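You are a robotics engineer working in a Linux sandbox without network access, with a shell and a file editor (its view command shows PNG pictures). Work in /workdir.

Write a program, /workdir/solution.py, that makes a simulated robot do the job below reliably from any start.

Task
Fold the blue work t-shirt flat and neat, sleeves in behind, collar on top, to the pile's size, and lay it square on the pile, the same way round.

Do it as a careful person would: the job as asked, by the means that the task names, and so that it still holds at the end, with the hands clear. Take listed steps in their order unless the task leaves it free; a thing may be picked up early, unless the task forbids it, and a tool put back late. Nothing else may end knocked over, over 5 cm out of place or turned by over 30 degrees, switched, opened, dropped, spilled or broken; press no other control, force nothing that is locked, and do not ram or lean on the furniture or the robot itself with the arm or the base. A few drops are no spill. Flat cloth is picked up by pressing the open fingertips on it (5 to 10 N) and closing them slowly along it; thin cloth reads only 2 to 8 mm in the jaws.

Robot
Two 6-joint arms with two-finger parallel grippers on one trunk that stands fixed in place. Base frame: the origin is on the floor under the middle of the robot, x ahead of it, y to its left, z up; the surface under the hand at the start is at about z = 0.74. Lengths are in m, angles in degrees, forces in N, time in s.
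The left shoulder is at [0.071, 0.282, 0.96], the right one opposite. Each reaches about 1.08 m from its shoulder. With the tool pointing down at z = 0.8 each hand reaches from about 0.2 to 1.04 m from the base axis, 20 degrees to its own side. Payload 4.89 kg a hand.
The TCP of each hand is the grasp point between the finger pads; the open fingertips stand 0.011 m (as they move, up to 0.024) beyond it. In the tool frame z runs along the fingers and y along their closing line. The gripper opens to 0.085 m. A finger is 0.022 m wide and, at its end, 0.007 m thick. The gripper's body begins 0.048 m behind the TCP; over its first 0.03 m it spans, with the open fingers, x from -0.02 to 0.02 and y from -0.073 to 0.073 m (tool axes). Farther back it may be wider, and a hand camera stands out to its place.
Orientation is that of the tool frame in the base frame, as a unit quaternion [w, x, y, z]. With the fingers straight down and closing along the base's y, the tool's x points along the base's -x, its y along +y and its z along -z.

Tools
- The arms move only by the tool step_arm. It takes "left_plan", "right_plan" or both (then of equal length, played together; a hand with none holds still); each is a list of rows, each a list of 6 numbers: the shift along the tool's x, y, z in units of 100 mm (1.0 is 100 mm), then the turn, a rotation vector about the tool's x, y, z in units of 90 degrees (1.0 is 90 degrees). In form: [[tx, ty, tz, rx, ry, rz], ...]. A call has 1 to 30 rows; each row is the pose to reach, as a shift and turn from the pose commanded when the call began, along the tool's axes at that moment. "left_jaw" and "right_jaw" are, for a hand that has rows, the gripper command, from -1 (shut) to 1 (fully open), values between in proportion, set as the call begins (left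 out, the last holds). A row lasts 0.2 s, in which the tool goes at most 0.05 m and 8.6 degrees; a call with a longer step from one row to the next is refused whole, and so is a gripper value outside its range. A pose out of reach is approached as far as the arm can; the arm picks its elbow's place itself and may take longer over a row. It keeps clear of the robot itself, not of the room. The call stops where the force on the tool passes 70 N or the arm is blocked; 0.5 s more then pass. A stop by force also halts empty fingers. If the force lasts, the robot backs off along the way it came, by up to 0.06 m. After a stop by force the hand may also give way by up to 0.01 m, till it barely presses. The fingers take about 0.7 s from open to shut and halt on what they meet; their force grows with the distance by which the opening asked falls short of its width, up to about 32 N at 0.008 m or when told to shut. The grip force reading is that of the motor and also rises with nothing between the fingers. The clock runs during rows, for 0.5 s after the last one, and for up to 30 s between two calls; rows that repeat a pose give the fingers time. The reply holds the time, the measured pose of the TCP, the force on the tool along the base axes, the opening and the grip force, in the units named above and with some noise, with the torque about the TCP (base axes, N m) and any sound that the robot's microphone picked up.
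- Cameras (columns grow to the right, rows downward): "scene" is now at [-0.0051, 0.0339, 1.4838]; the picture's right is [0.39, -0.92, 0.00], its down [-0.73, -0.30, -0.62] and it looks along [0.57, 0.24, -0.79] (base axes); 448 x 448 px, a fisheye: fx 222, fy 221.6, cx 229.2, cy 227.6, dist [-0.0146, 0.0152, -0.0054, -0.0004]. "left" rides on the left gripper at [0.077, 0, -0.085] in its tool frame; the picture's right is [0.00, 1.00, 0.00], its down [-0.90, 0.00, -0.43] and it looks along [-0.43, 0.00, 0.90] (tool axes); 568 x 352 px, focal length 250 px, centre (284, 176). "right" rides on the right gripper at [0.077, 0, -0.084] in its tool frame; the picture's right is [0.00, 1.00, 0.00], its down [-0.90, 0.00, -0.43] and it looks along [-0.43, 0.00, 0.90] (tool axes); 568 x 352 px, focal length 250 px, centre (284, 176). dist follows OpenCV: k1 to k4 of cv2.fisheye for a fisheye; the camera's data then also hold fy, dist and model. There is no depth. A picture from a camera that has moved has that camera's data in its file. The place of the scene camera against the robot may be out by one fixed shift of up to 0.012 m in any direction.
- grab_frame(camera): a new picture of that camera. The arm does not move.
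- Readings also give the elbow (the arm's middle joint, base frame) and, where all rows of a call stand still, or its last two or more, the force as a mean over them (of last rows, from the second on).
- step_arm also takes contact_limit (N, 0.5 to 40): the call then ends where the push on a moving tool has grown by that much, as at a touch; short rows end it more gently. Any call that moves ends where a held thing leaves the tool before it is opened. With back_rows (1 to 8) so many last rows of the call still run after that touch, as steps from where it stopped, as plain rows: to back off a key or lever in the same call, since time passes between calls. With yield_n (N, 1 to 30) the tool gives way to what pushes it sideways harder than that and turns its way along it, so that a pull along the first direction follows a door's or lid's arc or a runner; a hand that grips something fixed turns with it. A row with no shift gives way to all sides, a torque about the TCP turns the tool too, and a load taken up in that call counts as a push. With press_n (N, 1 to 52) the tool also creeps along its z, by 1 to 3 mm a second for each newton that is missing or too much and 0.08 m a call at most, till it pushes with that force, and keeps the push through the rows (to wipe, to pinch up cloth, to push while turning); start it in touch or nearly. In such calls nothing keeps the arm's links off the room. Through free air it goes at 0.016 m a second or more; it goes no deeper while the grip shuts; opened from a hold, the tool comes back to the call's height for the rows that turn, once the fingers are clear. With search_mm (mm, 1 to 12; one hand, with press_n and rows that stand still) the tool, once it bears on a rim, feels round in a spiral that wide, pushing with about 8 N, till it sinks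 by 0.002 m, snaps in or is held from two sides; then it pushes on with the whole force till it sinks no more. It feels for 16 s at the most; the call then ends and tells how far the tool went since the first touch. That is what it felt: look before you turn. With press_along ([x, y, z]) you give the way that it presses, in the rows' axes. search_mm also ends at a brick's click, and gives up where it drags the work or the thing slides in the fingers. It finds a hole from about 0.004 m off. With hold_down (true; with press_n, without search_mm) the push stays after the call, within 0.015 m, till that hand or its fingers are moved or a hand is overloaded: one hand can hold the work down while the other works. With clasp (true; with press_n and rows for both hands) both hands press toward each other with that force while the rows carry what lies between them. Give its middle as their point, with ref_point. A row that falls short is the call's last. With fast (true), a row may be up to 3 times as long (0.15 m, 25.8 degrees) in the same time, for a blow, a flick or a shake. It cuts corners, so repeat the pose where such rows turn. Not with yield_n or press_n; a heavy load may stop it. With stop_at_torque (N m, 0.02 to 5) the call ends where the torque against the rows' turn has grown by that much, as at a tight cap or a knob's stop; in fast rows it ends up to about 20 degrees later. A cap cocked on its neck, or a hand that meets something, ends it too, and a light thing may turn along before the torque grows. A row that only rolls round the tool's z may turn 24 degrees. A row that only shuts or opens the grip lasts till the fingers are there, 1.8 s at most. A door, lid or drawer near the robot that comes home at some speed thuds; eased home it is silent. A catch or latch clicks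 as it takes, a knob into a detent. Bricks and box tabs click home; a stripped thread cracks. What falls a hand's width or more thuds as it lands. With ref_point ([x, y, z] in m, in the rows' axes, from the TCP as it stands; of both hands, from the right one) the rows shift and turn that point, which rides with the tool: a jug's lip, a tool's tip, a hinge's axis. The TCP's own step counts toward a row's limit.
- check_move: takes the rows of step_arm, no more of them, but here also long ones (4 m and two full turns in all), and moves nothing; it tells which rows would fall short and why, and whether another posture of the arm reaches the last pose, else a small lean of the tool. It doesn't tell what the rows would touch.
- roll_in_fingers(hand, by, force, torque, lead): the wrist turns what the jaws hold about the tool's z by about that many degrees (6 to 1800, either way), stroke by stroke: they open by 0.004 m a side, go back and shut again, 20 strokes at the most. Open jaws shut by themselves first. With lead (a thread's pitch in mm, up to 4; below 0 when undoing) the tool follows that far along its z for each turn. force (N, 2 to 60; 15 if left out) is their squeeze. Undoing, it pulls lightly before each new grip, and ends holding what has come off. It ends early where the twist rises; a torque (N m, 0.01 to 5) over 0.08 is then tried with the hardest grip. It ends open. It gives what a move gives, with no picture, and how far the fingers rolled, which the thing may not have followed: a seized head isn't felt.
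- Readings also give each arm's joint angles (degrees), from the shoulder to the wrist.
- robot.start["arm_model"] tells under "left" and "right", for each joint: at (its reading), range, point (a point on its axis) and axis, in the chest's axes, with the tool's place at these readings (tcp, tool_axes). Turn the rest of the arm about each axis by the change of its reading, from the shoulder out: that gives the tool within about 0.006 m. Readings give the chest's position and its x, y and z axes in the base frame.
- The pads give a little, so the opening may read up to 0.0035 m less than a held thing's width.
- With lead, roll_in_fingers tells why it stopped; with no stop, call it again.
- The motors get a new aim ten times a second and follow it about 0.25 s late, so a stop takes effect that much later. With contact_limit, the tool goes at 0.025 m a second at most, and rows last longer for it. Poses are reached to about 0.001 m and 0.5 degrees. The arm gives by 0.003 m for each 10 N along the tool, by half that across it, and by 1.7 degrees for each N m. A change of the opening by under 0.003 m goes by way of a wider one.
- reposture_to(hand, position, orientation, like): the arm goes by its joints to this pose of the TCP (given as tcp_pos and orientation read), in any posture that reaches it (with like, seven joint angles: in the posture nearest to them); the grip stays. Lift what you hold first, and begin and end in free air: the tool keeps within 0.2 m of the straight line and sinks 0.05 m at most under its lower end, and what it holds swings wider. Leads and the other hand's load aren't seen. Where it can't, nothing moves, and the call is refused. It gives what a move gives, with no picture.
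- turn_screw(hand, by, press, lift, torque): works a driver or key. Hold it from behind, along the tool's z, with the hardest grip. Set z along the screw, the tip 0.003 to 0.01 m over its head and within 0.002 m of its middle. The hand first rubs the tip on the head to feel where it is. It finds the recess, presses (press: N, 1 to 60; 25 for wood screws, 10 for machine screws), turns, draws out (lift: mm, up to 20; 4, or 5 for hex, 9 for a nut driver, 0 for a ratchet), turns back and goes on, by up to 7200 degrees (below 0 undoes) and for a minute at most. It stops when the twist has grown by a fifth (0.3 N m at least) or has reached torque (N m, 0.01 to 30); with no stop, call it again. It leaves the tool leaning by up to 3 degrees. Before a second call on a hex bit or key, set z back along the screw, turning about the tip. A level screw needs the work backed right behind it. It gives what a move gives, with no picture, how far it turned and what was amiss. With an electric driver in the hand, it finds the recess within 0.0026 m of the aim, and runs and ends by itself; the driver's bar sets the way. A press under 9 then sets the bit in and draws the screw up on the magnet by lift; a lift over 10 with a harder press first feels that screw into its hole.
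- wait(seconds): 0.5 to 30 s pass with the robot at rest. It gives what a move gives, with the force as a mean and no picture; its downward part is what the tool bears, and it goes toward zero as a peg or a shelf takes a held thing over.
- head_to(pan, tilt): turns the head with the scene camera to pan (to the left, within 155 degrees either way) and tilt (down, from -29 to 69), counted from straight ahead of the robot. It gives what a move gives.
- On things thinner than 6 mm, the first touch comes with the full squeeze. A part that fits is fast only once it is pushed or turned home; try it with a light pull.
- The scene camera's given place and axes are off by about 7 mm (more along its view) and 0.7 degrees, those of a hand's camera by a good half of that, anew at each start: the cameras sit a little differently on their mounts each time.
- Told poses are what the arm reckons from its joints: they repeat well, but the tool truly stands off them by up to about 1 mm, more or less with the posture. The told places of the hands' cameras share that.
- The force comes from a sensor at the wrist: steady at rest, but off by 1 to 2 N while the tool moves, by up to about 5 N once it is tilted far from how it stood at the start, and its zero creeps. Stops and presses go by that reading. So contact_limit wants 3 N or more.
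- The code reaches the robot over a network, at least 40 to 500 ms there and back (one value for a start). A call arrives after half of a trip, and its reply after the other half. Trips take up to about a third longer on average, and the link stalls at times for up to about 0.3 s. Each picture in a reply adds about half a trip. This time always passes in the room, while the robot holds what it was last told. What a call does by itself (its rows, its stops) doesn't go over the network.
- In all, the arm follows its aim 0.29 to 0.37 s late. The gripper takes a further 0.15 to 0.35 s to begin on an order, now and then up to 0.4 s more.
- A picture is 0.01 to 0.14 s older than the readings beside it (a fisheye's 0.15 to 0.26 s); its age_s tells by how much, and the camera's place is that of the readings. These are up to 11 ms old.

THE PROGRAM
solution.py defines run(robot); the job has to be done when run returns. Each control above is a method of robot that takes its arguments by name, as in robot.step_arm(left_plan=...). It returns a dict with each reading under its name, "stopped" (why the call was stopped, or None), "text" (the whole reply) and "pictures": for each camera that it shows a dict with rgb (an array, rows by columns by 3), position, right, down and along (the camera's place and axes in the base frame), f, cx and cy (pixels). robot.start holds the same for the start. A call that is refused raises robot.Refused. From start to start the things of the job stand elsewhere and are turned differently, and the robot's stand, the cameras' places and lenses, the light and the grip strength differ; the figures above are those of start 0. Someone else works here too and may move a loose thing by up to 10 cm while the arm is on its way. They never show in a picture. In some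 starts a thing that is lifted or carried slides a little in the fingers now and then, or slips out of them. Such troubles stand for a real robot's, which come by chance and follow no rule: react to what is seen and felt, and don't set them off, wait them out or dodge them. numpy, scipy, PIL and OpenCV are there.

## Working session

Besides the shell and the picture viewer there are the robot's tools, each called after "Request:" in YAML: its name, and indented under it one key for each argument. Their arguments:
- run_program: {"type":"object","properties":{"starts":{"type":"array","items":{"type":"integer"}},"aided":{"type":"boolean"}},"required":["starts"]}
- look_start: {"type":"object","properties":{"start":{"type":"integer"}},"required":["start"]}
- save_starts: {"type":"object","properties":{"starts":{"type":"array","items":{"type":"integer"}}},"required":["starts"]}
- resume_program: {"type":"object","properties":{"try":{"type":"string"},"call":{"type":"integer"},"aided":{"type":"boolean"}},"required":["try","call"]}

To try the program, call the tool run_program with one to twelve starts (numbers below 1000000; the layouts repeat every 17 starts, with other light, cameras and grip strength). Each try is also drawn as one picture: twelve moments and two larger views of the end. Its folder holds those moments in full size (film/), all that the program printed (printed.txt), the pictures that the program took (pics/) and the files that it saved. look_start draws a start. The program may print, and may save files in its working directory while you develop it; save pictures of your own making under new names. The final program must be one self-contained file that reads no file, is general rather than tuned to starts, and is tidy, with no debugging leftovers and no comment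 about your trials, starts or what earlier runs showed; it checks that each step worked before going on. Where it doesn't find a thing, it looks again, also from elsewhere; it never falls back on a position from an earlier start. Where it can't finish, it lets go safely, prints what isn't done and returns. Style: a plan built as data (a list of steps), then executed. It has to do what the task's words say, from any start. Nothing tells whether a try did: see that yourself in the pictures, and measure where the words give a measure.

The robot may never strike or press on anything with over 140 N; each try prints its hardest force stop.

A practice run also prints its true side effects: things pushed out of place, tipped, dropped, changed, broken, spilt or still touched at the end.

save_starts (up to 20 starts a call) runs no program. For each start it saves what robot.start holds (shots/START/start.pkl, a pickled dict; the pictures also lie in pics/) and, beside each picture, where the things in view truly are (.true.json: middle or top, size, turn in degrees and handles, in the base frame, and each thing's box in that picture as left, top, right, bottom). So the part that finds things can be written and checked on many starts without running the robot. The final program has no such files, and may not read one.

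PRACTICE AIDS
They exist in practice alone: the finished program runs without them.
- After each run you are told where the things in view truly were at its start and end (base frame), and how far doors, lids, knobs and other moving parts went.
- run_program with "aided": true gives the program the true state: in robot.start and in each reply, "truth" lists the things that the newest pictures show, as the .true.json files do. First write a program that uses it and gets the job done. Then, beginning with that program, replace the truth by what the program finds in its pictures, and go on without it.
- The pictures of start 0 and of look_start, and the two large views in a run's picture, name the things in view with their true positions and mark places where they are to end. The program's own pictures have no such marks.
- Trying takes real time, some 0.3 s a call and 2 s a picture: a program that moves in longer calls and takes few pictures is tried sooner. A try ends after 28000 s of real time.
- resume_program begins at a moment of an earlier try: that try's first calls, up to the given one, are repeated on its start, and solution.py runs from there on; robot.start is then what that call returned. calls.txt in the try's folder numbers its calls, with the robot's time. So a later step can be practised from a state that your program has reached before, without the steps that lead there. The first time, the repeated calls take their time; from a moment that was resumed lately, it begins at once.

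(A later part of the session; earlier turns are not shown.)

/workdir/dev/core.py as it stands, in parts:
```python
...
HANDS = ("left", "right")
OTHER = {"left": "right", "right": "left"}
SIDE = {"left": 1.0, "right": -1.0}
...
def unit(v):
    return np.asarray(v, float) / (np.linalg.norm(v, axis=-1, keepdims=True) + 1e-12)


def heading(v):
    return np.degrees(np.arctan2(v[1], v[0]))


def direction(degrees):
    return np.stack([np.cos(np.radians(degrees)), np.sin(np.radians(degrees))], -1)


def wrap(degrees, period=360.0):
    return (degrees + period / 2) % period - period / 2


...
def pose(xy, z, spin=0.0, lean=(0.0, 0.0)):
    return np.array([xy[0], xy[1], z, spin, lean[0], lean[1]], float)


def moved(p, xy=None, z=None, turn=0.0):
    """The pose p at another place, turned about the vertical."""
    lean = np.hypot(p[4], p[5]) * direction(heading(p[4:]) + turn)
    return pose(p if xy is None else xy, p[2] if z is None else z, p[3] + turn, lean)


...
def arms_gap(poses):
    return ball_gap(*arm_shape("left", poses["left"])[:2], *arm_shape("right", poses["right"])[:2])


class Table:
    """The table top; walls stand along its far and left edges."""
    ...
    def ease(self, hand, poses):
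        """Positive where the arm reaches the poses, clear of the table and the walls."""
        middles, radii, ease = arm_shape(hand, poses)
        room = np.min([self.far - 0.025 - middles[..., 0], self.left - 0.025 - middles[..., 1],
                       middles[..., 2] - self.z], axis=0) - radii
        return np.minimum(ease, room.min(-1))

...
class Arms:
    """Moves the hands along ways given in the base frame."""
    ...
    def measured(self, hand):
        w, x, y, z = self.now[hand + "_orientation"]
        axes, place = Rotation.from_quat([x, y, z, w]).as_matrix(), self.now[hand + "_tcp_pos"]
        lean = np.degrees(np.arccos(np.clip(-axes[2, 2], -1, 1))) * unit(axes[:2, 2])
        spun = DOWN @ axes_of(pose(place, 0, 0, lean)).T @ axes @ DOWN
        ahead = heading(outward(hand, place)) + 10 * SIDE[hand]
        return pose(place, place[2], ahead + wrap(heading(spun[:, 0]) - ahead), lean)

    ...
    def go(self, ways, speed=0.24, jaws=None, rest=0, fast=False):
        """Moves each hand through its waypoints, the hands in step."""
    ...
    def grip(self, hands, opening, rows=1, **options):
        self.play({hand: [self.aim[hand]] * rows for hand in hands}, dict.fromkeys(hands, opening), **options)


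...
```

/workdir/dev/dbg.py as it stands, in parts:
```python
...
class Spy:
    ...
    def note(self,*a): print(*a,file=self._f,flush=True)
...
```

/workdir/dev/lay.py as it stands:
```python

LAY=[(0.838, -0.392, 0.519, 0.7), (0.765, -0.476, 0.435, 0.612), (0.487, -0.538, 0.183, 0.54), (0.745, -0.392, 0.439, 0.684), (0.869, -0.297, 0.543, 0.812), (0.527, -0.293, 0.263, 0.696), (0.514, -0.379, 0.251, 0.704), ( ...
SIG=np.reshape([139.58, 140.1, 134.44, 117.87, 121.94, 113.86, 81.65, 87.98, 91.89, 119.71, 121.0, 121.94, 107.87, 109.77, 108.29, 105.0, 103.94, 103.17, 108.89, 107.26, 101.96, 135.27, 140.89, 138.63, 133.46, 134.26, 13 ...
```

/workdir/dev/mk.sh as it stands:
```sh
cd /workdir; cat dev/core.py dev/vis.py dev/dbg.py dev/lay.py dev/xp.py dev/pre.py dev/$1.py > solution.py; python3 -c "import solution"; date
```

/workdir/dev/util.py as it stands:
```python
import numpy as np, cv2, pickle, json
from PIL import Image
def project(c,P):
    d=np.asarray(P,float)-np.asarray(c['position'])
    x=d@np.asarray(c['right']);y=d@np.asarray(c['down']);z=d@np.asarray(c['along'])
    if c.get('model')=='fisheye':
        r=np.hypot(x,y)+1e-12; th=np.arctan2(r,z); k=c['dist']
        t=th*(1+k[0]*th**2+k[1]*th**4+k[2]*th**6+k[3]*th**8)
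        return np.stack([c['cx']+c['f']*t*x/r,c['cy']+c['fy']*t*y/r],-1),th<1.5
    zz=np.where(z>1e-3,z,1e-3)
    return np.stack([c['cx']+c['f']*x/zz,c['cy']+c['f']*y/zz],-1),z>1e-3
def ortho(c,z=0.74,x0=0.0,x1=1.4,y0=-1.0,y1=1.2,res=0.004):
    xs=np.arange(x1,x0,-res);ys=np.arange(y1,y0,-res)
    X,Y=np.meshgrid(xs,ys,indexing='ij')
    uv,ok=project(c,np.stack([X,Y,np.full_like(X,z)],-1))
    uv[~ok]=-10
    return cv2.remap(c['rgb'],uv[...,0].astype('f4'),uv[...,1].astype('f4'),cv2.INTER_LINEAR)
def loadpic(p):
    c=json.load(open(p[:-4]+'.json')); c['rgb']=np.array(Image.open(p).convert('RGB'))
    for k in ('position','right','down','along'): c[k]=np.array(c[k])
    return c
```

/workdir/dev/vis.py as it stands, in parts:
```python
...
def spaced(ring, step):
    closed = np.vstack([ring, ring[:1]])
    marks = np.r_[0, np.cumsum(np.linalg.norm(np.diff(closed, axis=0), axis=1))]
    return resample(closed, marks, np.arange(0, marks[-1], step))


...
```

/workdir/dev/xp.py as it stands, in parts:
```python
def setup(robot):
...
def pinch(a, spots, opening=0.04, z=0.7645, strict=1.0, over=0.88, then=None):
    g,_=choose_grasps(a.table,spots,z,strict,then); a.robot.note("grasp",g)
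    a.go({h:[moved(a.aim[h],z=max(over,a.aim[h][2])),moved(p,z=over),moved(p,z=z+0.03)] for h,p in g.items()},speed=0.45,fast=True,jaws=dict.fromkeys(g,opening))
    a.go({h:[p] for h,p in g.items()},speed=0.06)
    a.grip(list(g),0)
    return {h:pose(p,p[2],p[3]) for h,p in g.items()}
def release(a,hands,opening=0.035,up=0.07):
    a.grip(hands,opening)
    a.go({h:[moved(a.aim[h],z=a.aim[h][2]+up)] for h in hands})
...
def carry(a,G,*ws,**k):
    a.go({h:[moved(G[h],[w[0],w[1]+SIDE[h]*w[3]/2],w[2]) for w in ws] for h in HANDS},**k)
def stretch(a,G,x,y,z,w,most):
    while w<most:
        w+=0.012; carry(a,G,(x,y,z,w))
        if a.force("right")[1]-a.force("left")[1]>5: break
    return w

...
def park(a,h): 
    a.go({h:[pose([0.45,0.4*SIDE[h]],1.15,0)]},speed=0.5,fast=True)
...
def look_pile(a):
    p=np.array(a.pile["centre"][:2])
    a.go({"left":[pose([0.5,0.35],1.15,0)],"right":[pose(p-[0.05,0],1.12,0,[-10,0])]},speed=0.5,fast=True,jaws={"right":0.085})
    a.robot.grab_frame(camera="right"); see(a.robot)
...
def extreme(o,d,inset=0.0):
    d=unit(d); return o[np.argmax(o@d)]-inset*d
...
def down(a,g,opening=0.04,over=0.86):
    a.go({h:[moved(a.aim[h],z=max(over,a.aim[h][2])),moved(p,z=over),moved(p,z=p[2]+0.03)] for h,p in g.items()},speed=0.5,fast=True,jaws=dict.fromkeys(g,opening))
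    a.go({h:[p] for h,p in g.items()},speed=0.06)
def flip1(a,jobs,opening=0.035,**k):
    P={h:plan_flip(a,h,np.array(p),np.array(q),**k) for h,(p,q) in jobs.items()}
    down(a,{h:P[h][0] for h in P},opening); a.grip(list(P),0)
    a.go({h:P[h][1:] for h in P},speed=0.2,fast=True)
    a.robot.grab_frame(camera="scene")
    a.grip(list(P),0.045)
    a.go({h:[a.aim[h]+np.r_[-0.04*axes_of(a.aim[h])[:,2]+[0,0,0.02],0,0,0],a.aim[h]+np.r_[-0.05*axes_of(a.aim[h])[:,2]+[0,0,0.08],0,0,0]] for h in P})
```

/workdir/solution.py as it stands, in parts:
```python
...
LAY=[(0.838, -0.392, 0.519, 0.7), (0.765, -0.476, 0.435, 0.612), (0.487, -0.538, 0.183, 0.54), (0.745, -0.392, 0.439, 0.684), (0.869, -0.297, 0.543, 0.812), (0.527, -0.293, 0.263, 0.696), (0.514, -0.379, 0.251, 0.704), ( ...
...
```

```bash
cd /workdir; cat > dev/e10.py <<'E'

HALF=np.array([(0,0.235),(0.385,0.235),(0.37,0.275),(0.51,0.335),(0.60,0.19),(0.645,0.085),(0.66,0.07),(0.645,0.03)])
SHIRT=spaced(np.vstack([HALF*[1,-1],HALF[::-1]]),0.005)
def fit(o,ang,shape=SHIRT):
    """frame: origin hem middle, u towards the collar"""
    tree=cKDTree(o); u=direction(ang); c=o.mean(0)-shape.mean(0)[0]*u
    for k in range(40):
        R=np.array([u,[-u[1],u[0]]]); P=c+shape@R; d,i=tree.query(P); w=1/(1+(d/(0.05 if k<15 else 0.012))**2)
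        ms=np.average(shape,0,w); mo=np.average(o[i],0,w); A=shape-ms; B=o[i]-mo
        u=unit([np.sum(w*(A*B).sum(1)),np.sum(w*(A[:,0]*B[:,1]-A[:,1]*B[:,0]))]); c=mo-ms@np.array([u,[-u[1],u[0]]])
    return c,u
class Fr:
    def __init__(s,o,c,u):
        s.c=c; s.u=u; s.v=np.array([-u[1],u[0]]); s.v*=np.sign(s.v[0]) if abs(s.v[0])>.5 else 1; s.see(o)
    def see(s,o): s.o=o; s.l=(o-s.c)@s.u; s.w=(o-s.c)@s.v
    def at(s,l,w): return s.c+l*s.u+w*s.v
    def ends(s,w): m=np.abs(s.w-w)<0.005; return s.l[m].min(),s.l[m].max()
    def sides(s,l): m=np.abs(s.l-l)<0.005; return s.w[m].min(),s.w[m].max()
def fold_under(a,F,side,ws,closing):
    hem,sh=("right","left") if F.u[1]>0 else ("left","right")
    P={hem:F.at(F.ends(ws[0])[0]+0.016,ws[0]),sh:F.at(F.ends(ws[1])[1]-0.02,ws[1])}
    G=pinch(a,{h:(P[h],heading(F.v)+closing) for h in HANDS},strict=3,opening=0.035)
    out={hem:-F.u*0.006,sh:F.u*0.006}; d=-side*F.v
    a.go({h:[moved(G[h],P[h]+out[h]+d*s,0.745+z) for s,z in ((0.02,0.08),(0.12,0.22),(0.23,0.25))] for h in HANDS},rest=2); see(a.robot)
    a.go({h:[moved(G[h],P[h]+out[h]+d*s,0.745+z) for s,z in ((0.03,0.06),(0.005,0.032))] for h in HANDS},speed=0.2)
    release(a,HANDS,0.04)
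def pair(G,mid,ang,w,z,ang0):
    return {h:pose(np.add(mid,SIDE[h]*w/2*direction(ang+90)),z,G[h][3]+ang-ang0) for h in HANDS}
def gop(a,*ps,**k): a.go({h:[p[h] for p in ps] for h in HANDS},**k)
def take(a,l,r,closing,z=0.766,opening=0.04):
    ang=heading(l-r)%360-90; ang=wrap(ang)
    g={h:pose(p,z,wrap(ang+closing-(ang/2+(-20 if h=="left" else 20)),180)+(ang/2+(-20 if h=="left" else 20)),-SIDE[h]*direction(ang+90)*(10 if closing else 0)) for h,p in (("left",l),("right",r))}
    a.robot.note("take",g,[a.table.ease(h,g[h]) for h in HANDS],arms_gap(g))
    down(a,g,opening,0.9); a.grip(HANDS,0)
    return g,(l+r)/2,ang,np.linalg.norm(l-r)
def t6(a,o,ang):
    u=direction(ang); F=Fr(o,o.mean(0),u); F.v=direction(ang+90); F.see(o)
    l=F.l.max()-0.11; lo,hi=F.sides(l); rest=l-F.l.min()
    G,mid,a0,w=take(a,F.at(l,hi-0.025),F.at(l,lo+0.025),90,z=0.768)
    yaw=a.pile["yaw"]+90; pc=np.array(a.pile["centre"][:2]); S=lambda s:pc+s*direction(yaw)
    gop(a,pair(G,mid-0.08*u,a0,w,0.9,a0),pair(G,mid-0.12*u,a0,w,0.84+rest,a0)); see(a.robot)
    gop(a,pair(G,S(-0.22),yaw,w,0.84+rest,a0),rest=3); see(a.robot)
    gop(a,pair(G,S(0.05),yaw,w,0.84,a0),pair(G,S(0.078),yaw,w,0.815,a0),speed=0.2); see(a.robot)
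    release(a,HANDS,0.045); look_pile(a)
def main(robot):
    robot,a=setup(robot); T=a.table; V=a.var; yc=T.left-0.44; robot.note("var",V)
    P3=V in (0,1,2,3)
    H="right" if P3 else "left"; O=OTHER[H]; s=SIDE[H]
    robot.head_to(pan=10, tilt=42)
    K=see(robot); d=unit(K[5]-K[0])
    if P3: park(a,"left")
    G=pinch(a,{H:(K[0]+0.012*d,heading(d)+90)},over=0.95)
    xm=max(T.near+0.3,0.55); L=G[H]; ym=yc-0.1*P3
    a.go({H:[moved(L,z=1.1),moved(L,[xm,ym-0.2*s*(1-P3)],1.58),moved(L,[xm,ym-0.1],1.48),moved(L,[xm,ym+(0.25 if s>0 else -0.45)],1.15)]})
    K=see(robot); robot.grab_frame(camera=O)
    d=unit(a.aim[H][:2]-K[2])
    G.update(pinch(a,{O:(K[2]+0.015*d,heading(d)+90)},strict=0.3))
    xn=max(T.near+0.08,0.38)
    carry(a,G,(xm-0.05,yc-0.1*P3,1.25,0.5),(xn,yc,1.29,0.70),(T.near+0.62,yc,0.8,0.70))
    if P3:
        release(a,HANDS,0.05,0.1); survey(a); K=see(robot); d=unit(K[5]-K[1]); e=unit(K[5]-K[2])
        G=pinch(a,{"left":(K[2]+0.015*e,heading(e)+90)},strict=0.3)
        a.go({"left":[moved(G["left"],K[2]-[0.2,0],0.95)]}); K=see(robot)
        G.update(pinch(a,{"right":(K[1]+0.015*d,heading(d)+90)},strict=0.3,over=0.85,then={"right":[[xn,yc-0.35,1.4]]}))
        y=yc-0.075
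    else:
        release(a,["left"],0.05,0.1); K=see(robot); d=unit(K[5]-K[3])
        G.update(pinch(a,{"left":(K[3]+0.015*d,heading(d)+90)},strict=0.3,over=0.9,then={"left":[[xn,yc+0.35,1.3]]}))
        carry(a,G,(xm,yc,1.1,0.55),(xn,yc,1.35,0.64),(T.near+0.62,yc,0.83,0.64))
        release(a,["left"],0.05,0.1); K=see(robot); d=unit(K[5]-K[1])
        G.update(pinch(a,{"left":(K[1]+0.015*d,heading(d)+90)},strict=0.5,over=0.9,then={"left":[[xn,yc+0.35,1.4]]}))
        y=yc+0.075
    carry(a,G,(xm,yc-0.1*(1-P3),1.1,0.40),(xm,y,1.49,0.46))
    w=0.48 if V in (3,7) else stretch(a,G,xm,y,1.49,0.46,0.50)
    carry(a,G,(xn-0.05,y,1.49,w),speed=0.15,rest=3); see(robot)
    if V in (5,7):
        x=xn+0.41
        a.go({"right":[moved(G["right"],[x,y-w/2],0.97),moved(G["right"],[x-0.04,y-w/2],0.9),moved(G["right"],[x-0.17,y-w/2+0.02],0.78)],
              "left":[moved(G["left"],[x+0.06,y+w/2],0.90),moved(G["left"],[x+0.08,y+w/2],0.83),moved(G["left"],[x+0.02,y+w/2+0.01],0.775)]})
    else: carry(a,G,(T.near+0.66,y,0.775,w),fast=V in (2,6),speed=0.6 if V in (2,6) else 0.24)
    release(a,HANDS); o=survey(a); K=see(robot)
    yaw=a.pile["yaw"]+90; pc=np.array(a.pile["centre"][:2]); S=lambda s:pc+s*direction(yaw)
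    if P3:
        F=Fr(o,*fit(o,100)); cl=90*(V%2); sd=-1 if V==2 else 1
        fold_under(a,F,sd,(sd*0.148,sd*0.148),cl)
        F.see(survey(a)); k=int(sd>0)
        fold_under(a,F,-sd,[F.sides(l)[k]-sd*0.29 for l in (0.06,0.56)],cl)
        F.see(survey(a)); l=F.l.max()-0.378; lo,hi=F.sides(l)
        G,mid,a0,w=take(a,F.at(l,lo+0.022),F.at(l,hi-0.022),90)
        gop(a,pair(G,mid,a0,w,1.0,a0),pair(G,mid,a0,w,1.21,a0)); see(robot)
        z=0.78
        if V==3: S=lambda s:np.array([T.near+0.3+s,0.15]); z=0.74
        gop(a,pair(G,S(0.2),yaw,w,z+0.43,a0),speed=0.2,rest=3); see(robot)
        gop(a,pair(G,S(-0.15),yaw,w,z+0.07,a0),pair(G,S(-0.18),yaw,w,z+0.04,a0),speed=0.2); see(robot)
        release(a,HANDS,0.045)
        if V==3: t6(a,survey(a),0)
        else: look_pile(a)
        return
    shape=SHIRT if V in (4,6) else SHIRT[SHIRT[:,1]<0.12]
    F=Fr(o,*fit(o,-100,shape))
    for sd in {4:(1,-1),6:(-1,1)}.get(V,(-1,)):
        jobs={}
        for h,d,ins,out in (("left",-F.u+sd*F.v,0.02*F.u-0.012*sd*F.v,-0.008),("right",0.3*F.u+sd*F.v,-0.01*F.u-0.02*sd*F.v,0.008)):
            p=extreme(F.o,d)+ins; far=sd*(p-F.c)@F.v-0.14
            jobs[h]=(p,p-sd*F.v*(2*far-0.02)+out*F.u)
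        flip1(a,jobs,m0=20,m1=40); F.see(survey(a))
    l=F.l.max()-0.062; lo,hi=F.sides(l-0.02); rest=l-F.l.min()
    G,mid,a0,w=take(a,F.at(l,lo+0.022),F.at(l,hi-0.022),0 if V in (4,5) else 90)
    if V in (4,6):
        z=0.78
        if V==4: S=lambda s:np.array([T.near+0.3+s,0.15]); z=0.74
        gop(a,pair(G,mid-0.1*F.u,a0,w,1.0,a0),pair(G,mid-0.15*F.u,a0-30,w,1.3,a0)); see(robot)
        gop(a,pair(G,S(0.13),yaw,w,z+rest+0.06,a0),speed=0.2,rest=3); see(robot)
        gop(a,pair(G,S(-0.18),yaw,w,z+0.35,a0)); see(robot)
        gop(a,pair(G,S(0.09),yaw,w,z+0.09,a0),pair(G,S(0.124),yaw,w,z+0.04,a0)); release(a,HANDS,0.045)
        if V==4: t6(a,survey(a),0)
        else: look_pile(a)
    else:
        back=0.3; fold=mid+(back-0.325)*F.u
        gop(a,pair(G,mid,a0,w,0.85,a0),pair(G,fold+0.07*F.u,a0,w,1.08,a0)); see(robot)
        gop(a,pair(G,fold-0.05*F.u,a0,w,1.06,a0),pair(G,fold-0.27*F.u,a0,w,0.84,a0),pair(G,fold-0.30*F.u,a0,w,0.785,a0)); release(a,HANDS,0.045)
        t6(a,survey(a),a0)
E
sh dev/mk.sh e10
cat > dev/mock.py <<'E'
"""kinematic mock: checks rows, ease and gap"""
import sys,pickle; sys.path.insert(0,'/workdir')
import numpy as np, solution as S
from scipy.spatial.transform import Rotation as R
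class Mock:
    class Refused(Exception): pass
    def __init__(s,n):
        s.start=pickle.load(open(f'/workdir/shots/{n}/start.pkl','rb')); s.st={k:v for k,v in s.start.items() if k!='pictures'}; s.st['text']=''; s.n=0; s.a=None
    def step_arm(s,**k):
        s.n+=1; P={}; 
        rows=len(k.get('left_plan') or k.get('right_plan')); st0=dict(s.st); worst={}
        for i in range(rows):
            for h in S.HANDS:
                if h+'_plan' in k:
                    w,x,y,z=st0[h+'_orientation']; A=R.from_quat([x,y,z,w]); r=np.array(k[h+'_plan'][i])
                    p=np.array(st0[h+'_tcp_pos'])+A.apply(r[:3]*0.1); B=A*R.from_rotvec(r[3:]*90,degrees=True)
                    w,x,y,z=s.st[h+'_orientation']; m=3 if k.get('fast') else 1
                    if np.linalg.norm(p-s.st[h+'_tcp_pos'])>0.05*m or np.degrees((R.from_quat([x,y,z,w]).inv()*B).magnitude())>8.6*m: print('call',s.n,'ROW TOO LONG')
                    x,y,z,w=B.as_quat(); s.st[h+'_tcp_pos']=p.tolist(); s.st[h+'_orientation']=[w,x,y,z]
                    if h+'_jaw' in k: s.st[h+'_width']=max(0.003,(k[h+'_jaw']+1)/2*0.085)
            b=S.Arms.__new__(S.Arms); b.now=s.st; P={h:b.measured(h) for h in S.HANDS}
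            for key,val in [(h,s.table.ease(h,P[h])+0.006) for h in P]+[('gap',S.arms_gap(P)-0.025)]:
                if val<worst.get(key,(0,))[0]: worst[key]=(round(float(val),3),i,rows,np.round(P['left'],2).tolist(),np.round(P['right'],2).tolist())
        if worst: print('call',s.n,worst)
        s.st['time']+=rows*0.2+0.7; s.st['stopped']=None
        return dict(s.st)
    def head_to(s,**k): s.n+=1; return dict(s.st)
    def grab_frame(s,**k): s.n+=1; return {'text':'','pictures':s.start['pictures']}
E
cat > /tmp/m.py <<'E'
import sys,json,os; sys.path.insert(0,'/workdir/dev'); os.chdir('/tmp')
from mock import *
tr=json.load(open('/workdir/shots/11/pics/000_scene.true.json'))['things']
for V in range(8):
    m=Mock(11+17*V); m.start['truth']=tr; m.table=S.Table(.327,1.077,-.7,.7); print('V',V)
    P3=V<4; cnt=[0,0]
    def see(r,cam=0):
        cnt[0]+=1; k=cnt[0]
        if k==1: return np.array(tr[0]['own_corners']+[tr[0]['neck'],tr[0]['centre']])[:,:2]
        if k==2: return np.array([[0,0],[0,0],[.62,.05 if P3 else .17],[0,0],[0,0],[0,0]])
        if P3: return np.array([[0,0],[.63,.22],[.96,.62],[0,0],[0,0],[.8,.3]])
        return np.array([[0,0],[.48,.03],[0,0],[.51,.42],[0,0],[.75,.26]])
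    def survey(a):
        T=a.table; a.go({"left":[S.pose([.6,.27],1.3,0,[-8,0])],"right":[S.pose([0.45,-0.3],1.15,0)]},speed=0.6,fast=True)
        cnt[1]+=1; k=cnt[1]-P3+(V in(5,7)); sh=S.SHIRT.copy(); u=S.direction(100 if P3 else -100); v=np.array([-u[1],u[0]]); v*=np.sign(v[0])
        c=np.array([.76,-.11 if P3 else .63]); sd=-1 if V in(2,6) else 1
        if k>=2: sh[:,1]=sd*np.minimum(sd*sh[:,1],.143)
        if k>=3: sh[:,1]=np.clip(sh[:,1],-.143,.143)
        if k>=4:
            sh[:,0]=np.maximum(sh[:,0],.29)
            if V in(3,4): return S.spaced(sh+[.627-.475,.15],.0025)
            return S.spaced(c+.59*u-(sh[:,:1]-.29)*u+sh[:,1:]*v,.0025)
        return S.spaced(c+sh[:,:1]*u+sh[:,1:]*v,.0025)
    S.see=see; S.survey=survey
    S.main(m); print(m.st['time'])
E
python3 /tmp/m.py
```

```text
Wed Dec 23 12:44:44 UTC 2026
V 0
call 12 {'left': (-0.039, 20, 30, [0.41, 0.61, 1.28, -88.82, 59.99, 32.28], [0.41, -0.09, 1.28, -25.84, 0.0, 0.0])}
call 13 {'left': (-0.037, 6, 7, [0.95, 0.61, 0.8, -88.82, 53.78, 11.52], [0.95, -0.09, 0.8, -25.84, 9.37, 3.49])}
call 14 {'left': (-0.037, 0, 1, [0.95, 0.61, 0.8, -88.82, 53.78, 11.52], [0.95, -0.09, 0.8, -25.84, 9.37, 3.49])}
call 15 {'left': (-0.037, 0, 3, [0.95, 0.61, 0.83, -88.82, 53.78, 11.52], [0.95, -0.09, 0.83, -25.84, 10.99, 4.09])}
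call 20 {'left': (-0.019, 8, 9, [0.76, 0.62, 0.95, 63.43, 57.69, 16.48], [0.45, -0.3, 1.15, -0.0, -0.0, 0.0])}
call 21 {'left': (-0.019, 7, 8, [0.76, 0.62, 0.95, 63.43, 57.69, 16.48], [0.64, 0.23, 0.79, 25.2, -0.0, 0.0])}
call 22 {'left': (-0.019, 2, 3, [0.76, 0.62, 0.95, 63.43, 57.69, 16.48], [0.64, 0.23, 0.76, 25.2, -0.0, 0.0])}
call 23 {'left': (-0.019, 0, 1, [0.76, 0.62, 0.95, 63.43, 57.69, 16.48], [0.64, 0.23, 0.76, 25.2, -0.0, 0.0])}
call 24 {'left': (-0.001, 0, 18, [0.74, 0.6, 0.97, 63.43, 55.37, 15.71], [0.64, 0.21, 0.81, 25.2, -0.0, 0.0])}
call 53 {'gap': (-0.034, 9, 10, [0.59, 0.15, 1.21, 10.03, 0.0, 0.0], [0.83, 0.19, 1.21, 10.03, 39.25, 30.98])}
call 54 {'gap': (-0.021, 0, 19, [0.61, 0.13, 1.21, 3.58, 0.0, 0.0], [0.83, 0.15, 1.21, 3.58, 36.69, 28.96])}
109.39999999999999
V 1
call 12 {'left': (-0.039, 20, 30, [0.41, 0.61, 1.28, -88.82, 59.99, 32.28], [0.41, -0.09, 1.28, -25.84, 0.0, 0.0])}
call 13 {'left': (-0.037, 6, 7, [0.95, 0.61, 0.8, -88.82, 53.78, 11.52], [0.95, -0.09, 0.8, -25.84, 9.37, 3.49])}
call 14 {'left': (-0.037, 0, 1, [0.95, 0.61, 0.8, -88.82, 53.78, 11.52], [0.95, -0.09, 0.8, -25.84, 9.37, 3.49])}
call 15 {'left': (-0.037, 0, 3, [0.95, 0.61, 0.83, -88.82, 53.78, 11.52], [0.95, -0.09, 0.83, -25.84, 10.99, 4.09])}
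call 20 {'left': (-0.019, 8, 9, [0.76, 0.62, 0.95, 63.43, 57.69, 16.48], [0.45, -0.3, 1.15, -0.0, -0.0, 0.0])}
call 21 {'left': (-0.019, 7, 8, [0.76, 0.62, 0.95, 63.43, 57.69, 16.48], [0.64, 0.23, 0.79, 25.2, -0.0, 0.0])}
call 22 {'left': (-0.019, 2, 3, [0.76, 0.62, 0.95, 63.43, 57.69, 16.48], [0.64, 0.23, 0.76, 25.2, -0.0, 0.0])}
call 23 {'left': (-0.019, 0, 1, [0.76, 0.62, 0.95, 63.43, 57.69, 16.48], [0.64, 0.23, 0.76, 25.2, -0.0, 0.0])}
call 24 {'left': (-0.001, 0, 18, [0.74, 0.6, 0.97, 63.43, 55.37, 15.71], [0.64, 0.21, 0.81, 25.2, -0.0, 0.0])}
call 53 {'gap': (-0.034, 9, 10, [0.59, 0.15, 1.21, 10.03, 0.0, 0.0], [0.83, 0.19, 1.21, 10.03, 39.25, 30.98])}
call 54 {'gap': (-0.021, 0, 19, [0.61, 0.13, 1.21, 3.58, 0.0, 0.0], [0.83, 0.15, 1.21, 3.58, 36.69, 28.96])}
108.99999999999999
V 2
call 12 {'left': (-0.039, 20, 30, [0.41, 0.61, 1.28, -88.82, 59.99, 32.28], [0.41, -0.09, 1.28, -25.84, 0.0, 0.0])}
call 13 {'left': (-0.037, 6, 7, [0.95, 0.61, 0.8, -88.82, 53.78, 11.52], [0.95, -0.09, 0.8, -25.84, 9.37, 3.49])}
call 14 {'left': (-0.037, 0, 1, [0.95, 0.61, 0.8, -88.82, 53.78, 11.52], [0.95, -0.09, 0.8, -25.84, 9.37, 3.49])}
call 15 {'left': (-0.037, 0, 3, [0.95, 0.61, 0.83, -88.82, 53.78, 11.52], [0.95, -0.09, 0.83, -25.84, 10.99, 4.09])}
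call 20 {'left': (-0.019, 8, 9, [0.76, 0.62, 0.95, 63.43, 57.69, 16.48], [0.45, -0.3, 1.15, -0.0, 0.0, 0.0])}
call 21 {'left': (-0.019, 7, 8, [0.76, 0.62, 0.95, 63.43, 57.69, 16.48], [0.64, 0.23, 0.79, 25.2, 0.0, 0.0])}
call 22 {'left': (-0.019, 2, 3, [0.76, 0.62, 0.95, 63.43, 57.69, 16.48], [0.64, 0.23, 0.76, 25.2, 0.0, 0.0])}
call 23 {'left': (-0.019, 0, 1, [0.76, 0.62, 0.95, 63.43, 57.69, 16.48], [0.64, 0.23, 0.76, 25.2, 0.0, 0.0])}
call 24 {'left': (-0.001, 0, 18, [0.74, 0.6, 0.97, 63.43, 55.37, 15.71], [0.64, 0.21, 0.81, 25.2, 0.0, 0.0])}
call 53 {'gap': (-0.034, 9, 10, [0.59, 0.15, 1.21, 10.03, 0.0, 0.0], [0.83, 0.19, 1.21, 10.03, 39.25, 30.98])}
call 54 {'gap': (-0.021, 0, 19, [0.61, 0.13, 1.21, 3.58, 0.0, 0.0], [0.83, 0.15, 1.21, 3.58, 36.69, 28.96])}
107.0
V 3
call 12 {'left': (-0.039, 20, 30, [0.41, 0.61, 1.28, -88.82, 59.99, 32.28], [0.41, -0.09, 1.28, -25.84, 0.0, 0.0])}
call 13 {'left': (-0.037, 6, 7, [0.95, 0.61, 0.8, -88.82, 53.78, 11.52], [0.95, -0.09, 0.8, -25.84, 9.37, 3.49])}
call 14 {'left': (-0.037, 0, 1, [0.95, 0.61, 0.8, -88.82, 53.78, 11.52], [0.95, -0.09, 0.8, -25.84, 9.37, 3.49])}
call 15 {'left': (-0.037, 0, 3, [0.95, 0.61, 0.83, -88.82, 53.78, 11.52], [0.95, -0.09, 0.83, -25.84, 10.99, 4.09])}
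call 20 {'left': (-0.019, 8, 9, [0.76, 0.62, 0.95, 63.43, 57.69, 16.48], [0.45, -0.3, 1.15, -0.0, 0.0, 0.0])}
call 21 {'left': (-0.019, 7, 8, [0.76, 0.62, 0.95, 63.43, 57.69, 16.48], [0.64, 0.23, 0.79, 25.2, 0.0, 0.0])}
call 22 {'left': (-0.019, 2, 3, [0.76, 0.62, 0.95, 63.43, 57.69, 16.48], [0.64, 0.23, 0.76, 25.2, 0.0, 0.0])}
call 23 {'left': (-0.019, 0, 1, [0.76, 0.62, 0.95, 63.43, 57.69, 16.48], [0.64, 0.23, 0.76, 25.2, 0.0, 0.0])}
call 24 {'left': (-0.001, 0, 18, [0.74, 0.6, 0.97, 63.43, 55.37, 15.71], [0.64, 0.21, 0.81, 25.2, 0.0, 0.0])}
call 49 {'gap': (-0.034, 9, 10, [0.59, 0.15, 1.21, 10.03, 0.0, 0.0], [0.83, 0.19, 1.21, 10.03, 39.25, 30.98])}
call 50 {'gap': (-0.02, 0, 18, [0.61, 0.15, 1.21, 3.92, 0.0, 0.0], [0.83, 0.18, 1.21, 3.92, 36.82, 29.07])}
120.69999999999997
V 4
call 11 {'left': (-0.033, 29, 30, [0.91, 0.61, 0.83, -25.84, 53.68, 11.98], [0.91, -0.09, 0.83, 88.82, 7.33, 2.84])}
call 12 {'left': (-0.037, 0, 1, [0.95, 0.61, 0.8, -25.84, 53.78, 11.52], [0.95, -0.09, 0.8, 88.82, 9.37, 3.49])}
call 13 {'left': (-0.037, 0, 1, [0.95, 0.61, 0.8, -25.84, 53.78, 11.52], [0.95, -0.09, 0.8, 88.82, 9.37, 3.49])}
call 14 {'left': (-0.037, 0, 3, [0.95, 0.61, 0.83, -25.84, 53.78, 11.52], [0.95, -0.09, 0.8, 88.82, 9.37, 3.49])}
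call 15 {'left': (-0.003, 0, 7, [0.87, 0.58, 0.9, -27.22, 54.14, 11.37], [0.95, -0.09, 0.8, 88.82, 9.37, 3.49])}
call 18 {'left': (-0.006, 29, 30, [0.85, 0.58, 0.93, -33.69, 53.89, 10.98], [0.85, -0.06, 0.93, 88.82, 1.06, 0.48])}
call 19 {'left': (-0.016, 2, 3, [0.95, 0.58, 0.83, -33.69, 54.13, 9.76], [0.95, -0.06, 0.83, 88.82, 13.9, 5.64])}
call 20 {'left': (-0.016, 0, 1, [0.95, 0.58, 0.83, -33.69, 54.13, 9.76], [0.95, -0.06, 0.83, 88.82, 13.9, 5.64])}
call 21 {'left': (-0.016, 2, 3, [0.95, 0.58, 0.93, -33.69, 54.13, 9.76], [0.95, -0.06, 0.83, 88.82, 13.9, 5.64])}
call 31 {'left': (-0.026, 20, 21, [0.99, 0.59, 0.78, 40.43, 54.11, 9.86], [0.99, 0.08, 0.77, 88.82, 39.59, 21.4])}
call 32 {'left': (-0.026, 0, 1, [0.99, 0.59, 0.78, 40.43, 54.11, 9.86], [0.99, 0.08, 0.77, 88.82, 39.59, 21.4])}
call 33 {'left': (-0.026, 0, 2, [0.99, 0.59, 0.81, 40.43, 54.11, 9.86], [0.99, 0.08, 0.81, 88.82, 39.59, 21.4])}
call 38 {'left': (-0.069, 13, 14, [0.84, 0.6, 0.78, 166.78, 63.26, -3.37], [0.66, 0.13, 0.78, 171.41, 39.55, -5.97])}
call 40 {'left': (-0.069, 0, 1, [0.84, 0.6, 0.78, 166.78, 63.26, -3.37], [0.66, 0.13, 0.78, 171.41, 39.55, -5.97])}
call 41 {'left': (-0.067, 0, 3, [0.81, 0.61, 0.8, 166.78, 63.26, -3.37], [0.64, 0.14, 0.81, 171.41, 39.55, -5.97])}
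call 42 {'left': (-0.034, 0, 11, [0.77, 0.58, 0.92, 151.41, 63.63, -1.54], [0.61, 0.1, 0.92, 155.62, 35.91, -5.42])}
call 43 {'left': (-0.024, 9, 10, [0.54, 0.65, 0.79, -6.84, 46.9, 10.6], [0.36, 0.19, 0.79, 153.62, 17.92, -8.89])}
call 44 {'left': (-0.049, 0, 3, [0.54, 0.65, 0.78, -6.84, 50.6, 12.38], [0.36, 0.19, 0.78, 153.62, 17.92, -8.89])}
call 45 {'left': (-0.026, 0, 1, [0.54, 0.65, 0.76, -6.84, 42.39, 8.44], [0.36, 0.19, 0.76, 153.62, 17.92, -8.89])}
call 46 {'left': (-0.049, 1, 13, [0.55, 0.65, 0.8, -6.84, 54.15, 19.06], [0.38, 0.19, 0.84, 153.62, 9.72, -4.82])}
132.3
V 5
call 11 {'left': (-0.033, 29, 30, [0.91, 0.61, 0.83, -25.84, 53.68, 11.98], [0.91, -0.09, 0.83, 88.82, 7.33, 2.84])}
call 12 {'left': (-0.037, 0, 1, [0.95, 0.61, 0.8, -25.84, 53.78, 11.52], [0.95, -0.09, 0.8, 88.82, 9.37, 3.49])}
call 13 {'left': (-0.037, 0, 1, [0.95, 0.61, 0.8, -25.84, 53.78, 11.52], [0.95, -0.09, 0.8, 88.82, 9.37, 3.49])}
call 14 {'left': (-0.037, 0, 3, [0.95, 0.61, 0.83, -25.84, 53.78, 11.52], [0.95, -0.09, 0.8, 88.82, 9.37, 3.49])}
call 15 {'left': (-0.003, 0, 7, [0.87, 0.58, 0.9, -27.22, 54.14, 11.37], [0.95, -0.09, 0.8, 88.82, 9.37, 3.49])}
call 18 {'left': (-0.006, 29, 30, [0.85, 0.58, 0.93, -33.69, 53.89, 10.98], [0.85, -0.06, 0.93, 88.82, 1.06, 0.48])}
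call 19 {'left': (-0.016, 2, 3, [0.95, 0.58, 0.83, -33.69, 54.13, 9.76], [0.95, -0.06, 0.83, 88.82, 13.9, 5.64])}
call 20 {'left': (-0.016, 0, 1, [0.95, 0.58, 0.83, -33.69, 54.13, 9.76], [0.95, -0.06, 0.83, 88.82, 13.9, 5.64])}
call 21 {'left': (-0.016, 2, 3, [0.95, 0.58, 0.93, -33.69, 54.13, 9.76], [0.95, -0.06, 0.83, 88.82, 13.9, 5.64])}
call 31 {'left': (-0.018, 18, 23, [0.9, 0.59, 0.83, 40.43, 53.91, 10.89], [0.78, 0.08, 0.9, 88.82, 2.63, 1.83])}
call 32 {'left': (-0.017, 0, 1, [0.84, 0.6, 0.78, 40.43, 53.6, 12.35], [0.65, 0.1, 0.78, 88.82, -0.0, 0.0])}
call 33 {'left': (-0.017, 1, 2, [0.84, 0.6, 0.85, 40.43, 53.6, 12.35], [0.65, 0.1, 0.85, 88.82, -0.0, 0.0])}
call 35 {'left': (-0.024, 9, 10, [0.54, 0.65, 0.79, -7.25, 46.88, 10.46], [0.36, 0.19, 0.79, 153.25, 17.86, -9.0])}
call 36 {'left': (-0.049, 0, 3, [0.54, 0.65, 0.78, -7.25, 50.59, 12.24], [0.36, 0.19, 0.78, 153.25, 17.86, -9.0])}
call 37 {'left': (-0.026, 0, 1, [0.54, 0.65, 0.76, -7.25, 42.38, 8.3], [0.36, 0.19, 0.76, 153.25, 17.86, -9.0])}
call 38 {'left': (-0.048, 1, 13, [0.55, 0.65, 0.8, -7.25, 54.14, 18.99], [0.38, 0.19, 0.84, 153.25, 9.64, -4.86])}
call 47 {'right': (-0.012, 11, 12, [0.6, 0.38, 0.79, 79.66, -0.0, 0.0], [0.83, 0.34, 0.78, 79.66, 42.81, 42.04])}
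call 48 {'right': (-0.012, 0, 1, [0.6, 0.38, 0.79, 79.66, -0.0, 0.0], [0.83, 0.34, 0.78, 79.66, 42.81, 42.04])}
call 49 {'right': (-0.007, 0, 2, [0.6, 0.38, 0.82, 79.66, -0.0, 0.0], [0.83, 0.34, 0.82, 79.66, 42.81, 42.04])}
113.19999999999999
V 6
call 11 {'left': (-0.033, 29, 30, [0.91, 0.61, 0.83, -25.84, 53.68, 11.98], [0.91, -0.09, 0.83, 88.82, 7.33, 2.84])}
call 12 {'left': (-0.037, 0, 1, [0.95, 0.61, 0.8, -25.84, 53.78, 11.52], [0.95, -0.09, 0.8, 88.82, 9.37, 3.49])}
call 13 {'left': (-0.037, 0, 1, [0.95, 0.61, 0.8, -25.84, 53.78, 11.52], [0.95, -0.09, 0.8, 88.82, 9.37, 3.49])}
call 14 {'left': (-0.037, 0, 3, [0.95, 0.61, 0.83, -25.84, 53.78, 11.52], [0.95, -0.09, 0.8, 88.82, 9.37, 3.49])}
call 15 {'left': (-0.003, 0, 7, [0.87, 0.58, 0.9, -27.22, 54.14, 11.37], [0.95, -0.09, 0.8, 88.82, 9.37, 3.49])}
call 18 {'left': (-0.006, 29, 30, [0.85, 0.58, 0.93, -33.69, 53.89, 10.98], [0.85, -0.06, 0.93, 88.82, 1.06, 0.48])}
call 19 {'left': (-0.016, 2, 3, [0.95, 0.58, 0.83, -33.69, 54.13, 9.76], [0.95, -0.06, 0.83, 88.82, 13.9, 5.64])}
call 20 {'left': (-0.016, 0, 1, [0.95, 0.58, 0.83, -33.69, 54.13, 9.76], [0.95, -0.06, 0.83, 88.82, 13.9, 5.64])}
call 21 {'left': (-0.016, 2, 3, [0.95, 0.58, 0.93, -33.69, 54.13, 9.76], [0.95, -0.06, 0.83, 88.82, 13.9, 5.64])}
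call 31 {'left': (-0.026, 8, 9, [0.99, 0.59, 0.78, 40.43, 54.11, 9.86], [0.99, 0.08, 0.77, 88.82, 39.59, 21.4])}
call 32 {'left': (-0.026, 0, 1, [0.99, 0.59, 0.78, 40.43, 54.11, 9.86], [0.99, 0.08, 0.77, 88.82, 39.59, 21.4])}
call 33 {'left': (-0.026, 0, 2, [0.99, 0.59, 0.81, 40.43, 54.11, 9.86], [0.99, 0.08, 0.81, 88.82, 39.59, 21.4])}
call 35 {'left': (-0.024, 9, 10, [0.54, 0.65, 0.79, -6.84, 46.9, 10.6], [0.36, 0.19, 0.79, 153.62, 17.92, -8.89])}
call 36 {'left': (-0.049, 0, 3, [0.54, 0.65, 0.78, -6.84, 50.6, 12.38], [0.36, 0.19, 0.78, 153.62, 17.92, -8.89])}
call 37 {'left': (-0.026, 0, 1, [0.54, 0.65, 0.76, -6.84, 42.39, 8.44], [0.36, 0.19, 0.76, 153.62, 17.92, -8.89])}
call 38 {'left': (-0.049, 1, 13, [0.55, 0.65, 0.8, -6.84, 54.15, 19.06], [0.38, 0.19, 0.84, 153.62, 9.72, -4.82])}
call 46 {'left': (-0.069, 13, 14, [0.84, 0.6, 0.78, 166.78, 63.26, -3.37], [0.66, 0.13, 0.78, 171.41, 39.55, -5.97])}
call 48 {'left': (-0.069, 0, 1, [0.84, 0.6, 0.78, 166.78, 63.26, -3.37], [0.66, 0.13, 0.78, 171.41, 39.55, -5.97])}
call 49 {'left': (-0.067, 0, 3, [0.81, 0.61, 0.8, 166.78, 63.26, -3.37], [0.64, 0.14, 0.81, 171.41, 39.55, -5.97])}
call 50 {'left': (-0.034, 0, 11, [0.77, 0.58, 0.92, 151.41, 63.63, -1.55], [0.61, 0.1, 0.92, 155.62, 35.91, -5.42])}
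114.20000000000002
V 7
call 11 {'left': (-0.033, 29, 30, [0.91, 0.61, 0.83, -25.84, 53.68, 11.98], [0.91, -0.09, 0.83, 88.82, 7.33, 2.84])}
call 12 {'left': (-0.037, 0, 1, [0.95, 0.61, 0.8, -25.84, 53.78, 11.52], [0.95, -0.09, 0.8, 88.82, 9.37, 3.49])}
call 13 {'left': (-0.037, 0, 1, [0.95, 0.61, 0.8, -25.84, 53.78, 11.52], [0.95, -0.09, 0.8, 88.82, 9.37, 3.49])}
call 14 {'left': (-0.037, 0, 3, [0.95, 0.61, 0.83, -25.84, 53.78, 11.52], [0.95, -0.09, 0.8, 88.82, 9.37, 3.49])}
call 15 {'left': (-0.003, 0, 7, [0.87, 0.58, 0.9, -27.22, 54.14, 11.37], [0.95, -0.09, 0.8, 88.82, 9.37, 3.49])}
call 18 {'left': (-0.006, 29, 30, [0.85, 0.58, 0.93, -33.69, 53.89, 10.98], [0.85, -0.06, 0.93, 88.82, 1.06, 0.48])}
call 19 {'left': (-0.016, 2, 3, [0.95, 0.58, 0.83, -33.69, 54.13, 9.76], [0.95, -0.06, 0.83, 88.82, 13.9, 5.64])}
call 20 {'left': (-0.016, 0, 1, [0.95, 0.58, 0.83, -33.69, 54.13, 9.76], [0.95, -0.06, 0.83, 88.82, 13.9, 5.64])}
call 21 {'left': (-0.016, 2, 3, [0.95, 0.58, 0.93, -33.69, 54.13, 9.76], [0.95, -0.06, 0.83, 88.82, 13.9, 5.64])}
call 27 {'left': (-0.008, 22, 23, [0.84, 0.58, 0.78, 40.43, 53.8, 11.42], [0.65, 0.12, 0.78, 88.82, 0.0, 0.0])}
call 28 {'left': (-0.008, 0, 1, [0.84, 0.58, 0.78, 40.43, 53.8, 11.42], [0.65, 0.12, 0.78, 88.82, 0.0, 0.0])}
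call 29 {'left': (-0.008, 1, 2, [0.84, 0.58, 0.85, 40.43, 53.8, 11.42], [0.65, 0.12, 0.85, 88.82, 0.0, 0.0])}
call 31 {'left': (-0.024, 9, 10, [0.54, 0.65, 0.79, -7.25, 46.88, 10.46], [0.36, 0.19, 0.79, 153.25, 17.86, -9.0])}
call 32 {'left': (-0.049, 0, 3, [0.54, 0.65, 0.78, -7.25, 50.59, 12.24], [0.36, 0.19, 0.78, 153.25, 17.86, -9.0])}
call 33 {'left': (-0.026, 0, 1, [0.54, 0.65, 0.76, -7.25, 42.38, 8.3], [0.36, 0.19, 0.76, 153.25, 17.86, -9.0])}
call 34 {'left': (-0.048, 1, 13, [0.55, 0.65, 0.8, -7.25, 54.14, 18.99], [0.38, 0.19, 0.84, 153.25, 9.64, -4.86])}
call 43 {'right': (-0.012, 11, 12, [0.6, 0.38, 0.79, -10.34, 0.0, -0.0], [0.83, 0.34, 0.78, -10.34, 42.81, 42.04])}
call 44 {'right': (-0.012, 0, 1, [0.6, 0.38, 0.79, -10.34, 0.0, -0.0], [0.83, 0.34, 0.78, -10.34, 42.81, 42.04])}
call 45 {'right': (-0.007, 0, 2, [0.6, 0.38, 0.82, -10.34, 0.0, -0.0], [0.83, 0.34, 0.82, -10.34, 42.81, 42.04])}
107.39999999999998
```

```bash
cd /workdir; cat > /tmp/v.py <<'E'
import sys; sys.path.insert(0,'/workdir/dev'); sys.path.insert(0,'/workdir')
from util import *
from solution import LAY
ims=[]
for n in [0,12,14]:
    c=loadpic(f'shots/{n}/pics/000_scene.png'); _,_,x0,yl=LAY[n]
    im=cv2.resize(np.clip(c['rgb']*1.5,0,255).astype('u1'),None,fx=2,fy=2,interpolation=cv2.INTER_CUBIC)
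    for d,col in ((0,(255,0,0)),(0.05,(0,255,0)),(0.1,(255,255,0))):
        P=[[x,yl+d,0] for x in np.arange(-0.5,x0+.75+d,0.08)]+[[x0+.75+d,yl+d,z] for z in np.arange(0.74,2,0.08)]
        for u,v in project(c,np.array(P))[0]: cv2.circle(im,(int(2*u+1),int(2*v+1)),1,col,-1)
    ims.append(im[:,30:530])
Image.fromarray(np.hstack(ims)).save('/tmp/a.png')
E
python3 /tmp/v.py
```

```text
(no output)
```

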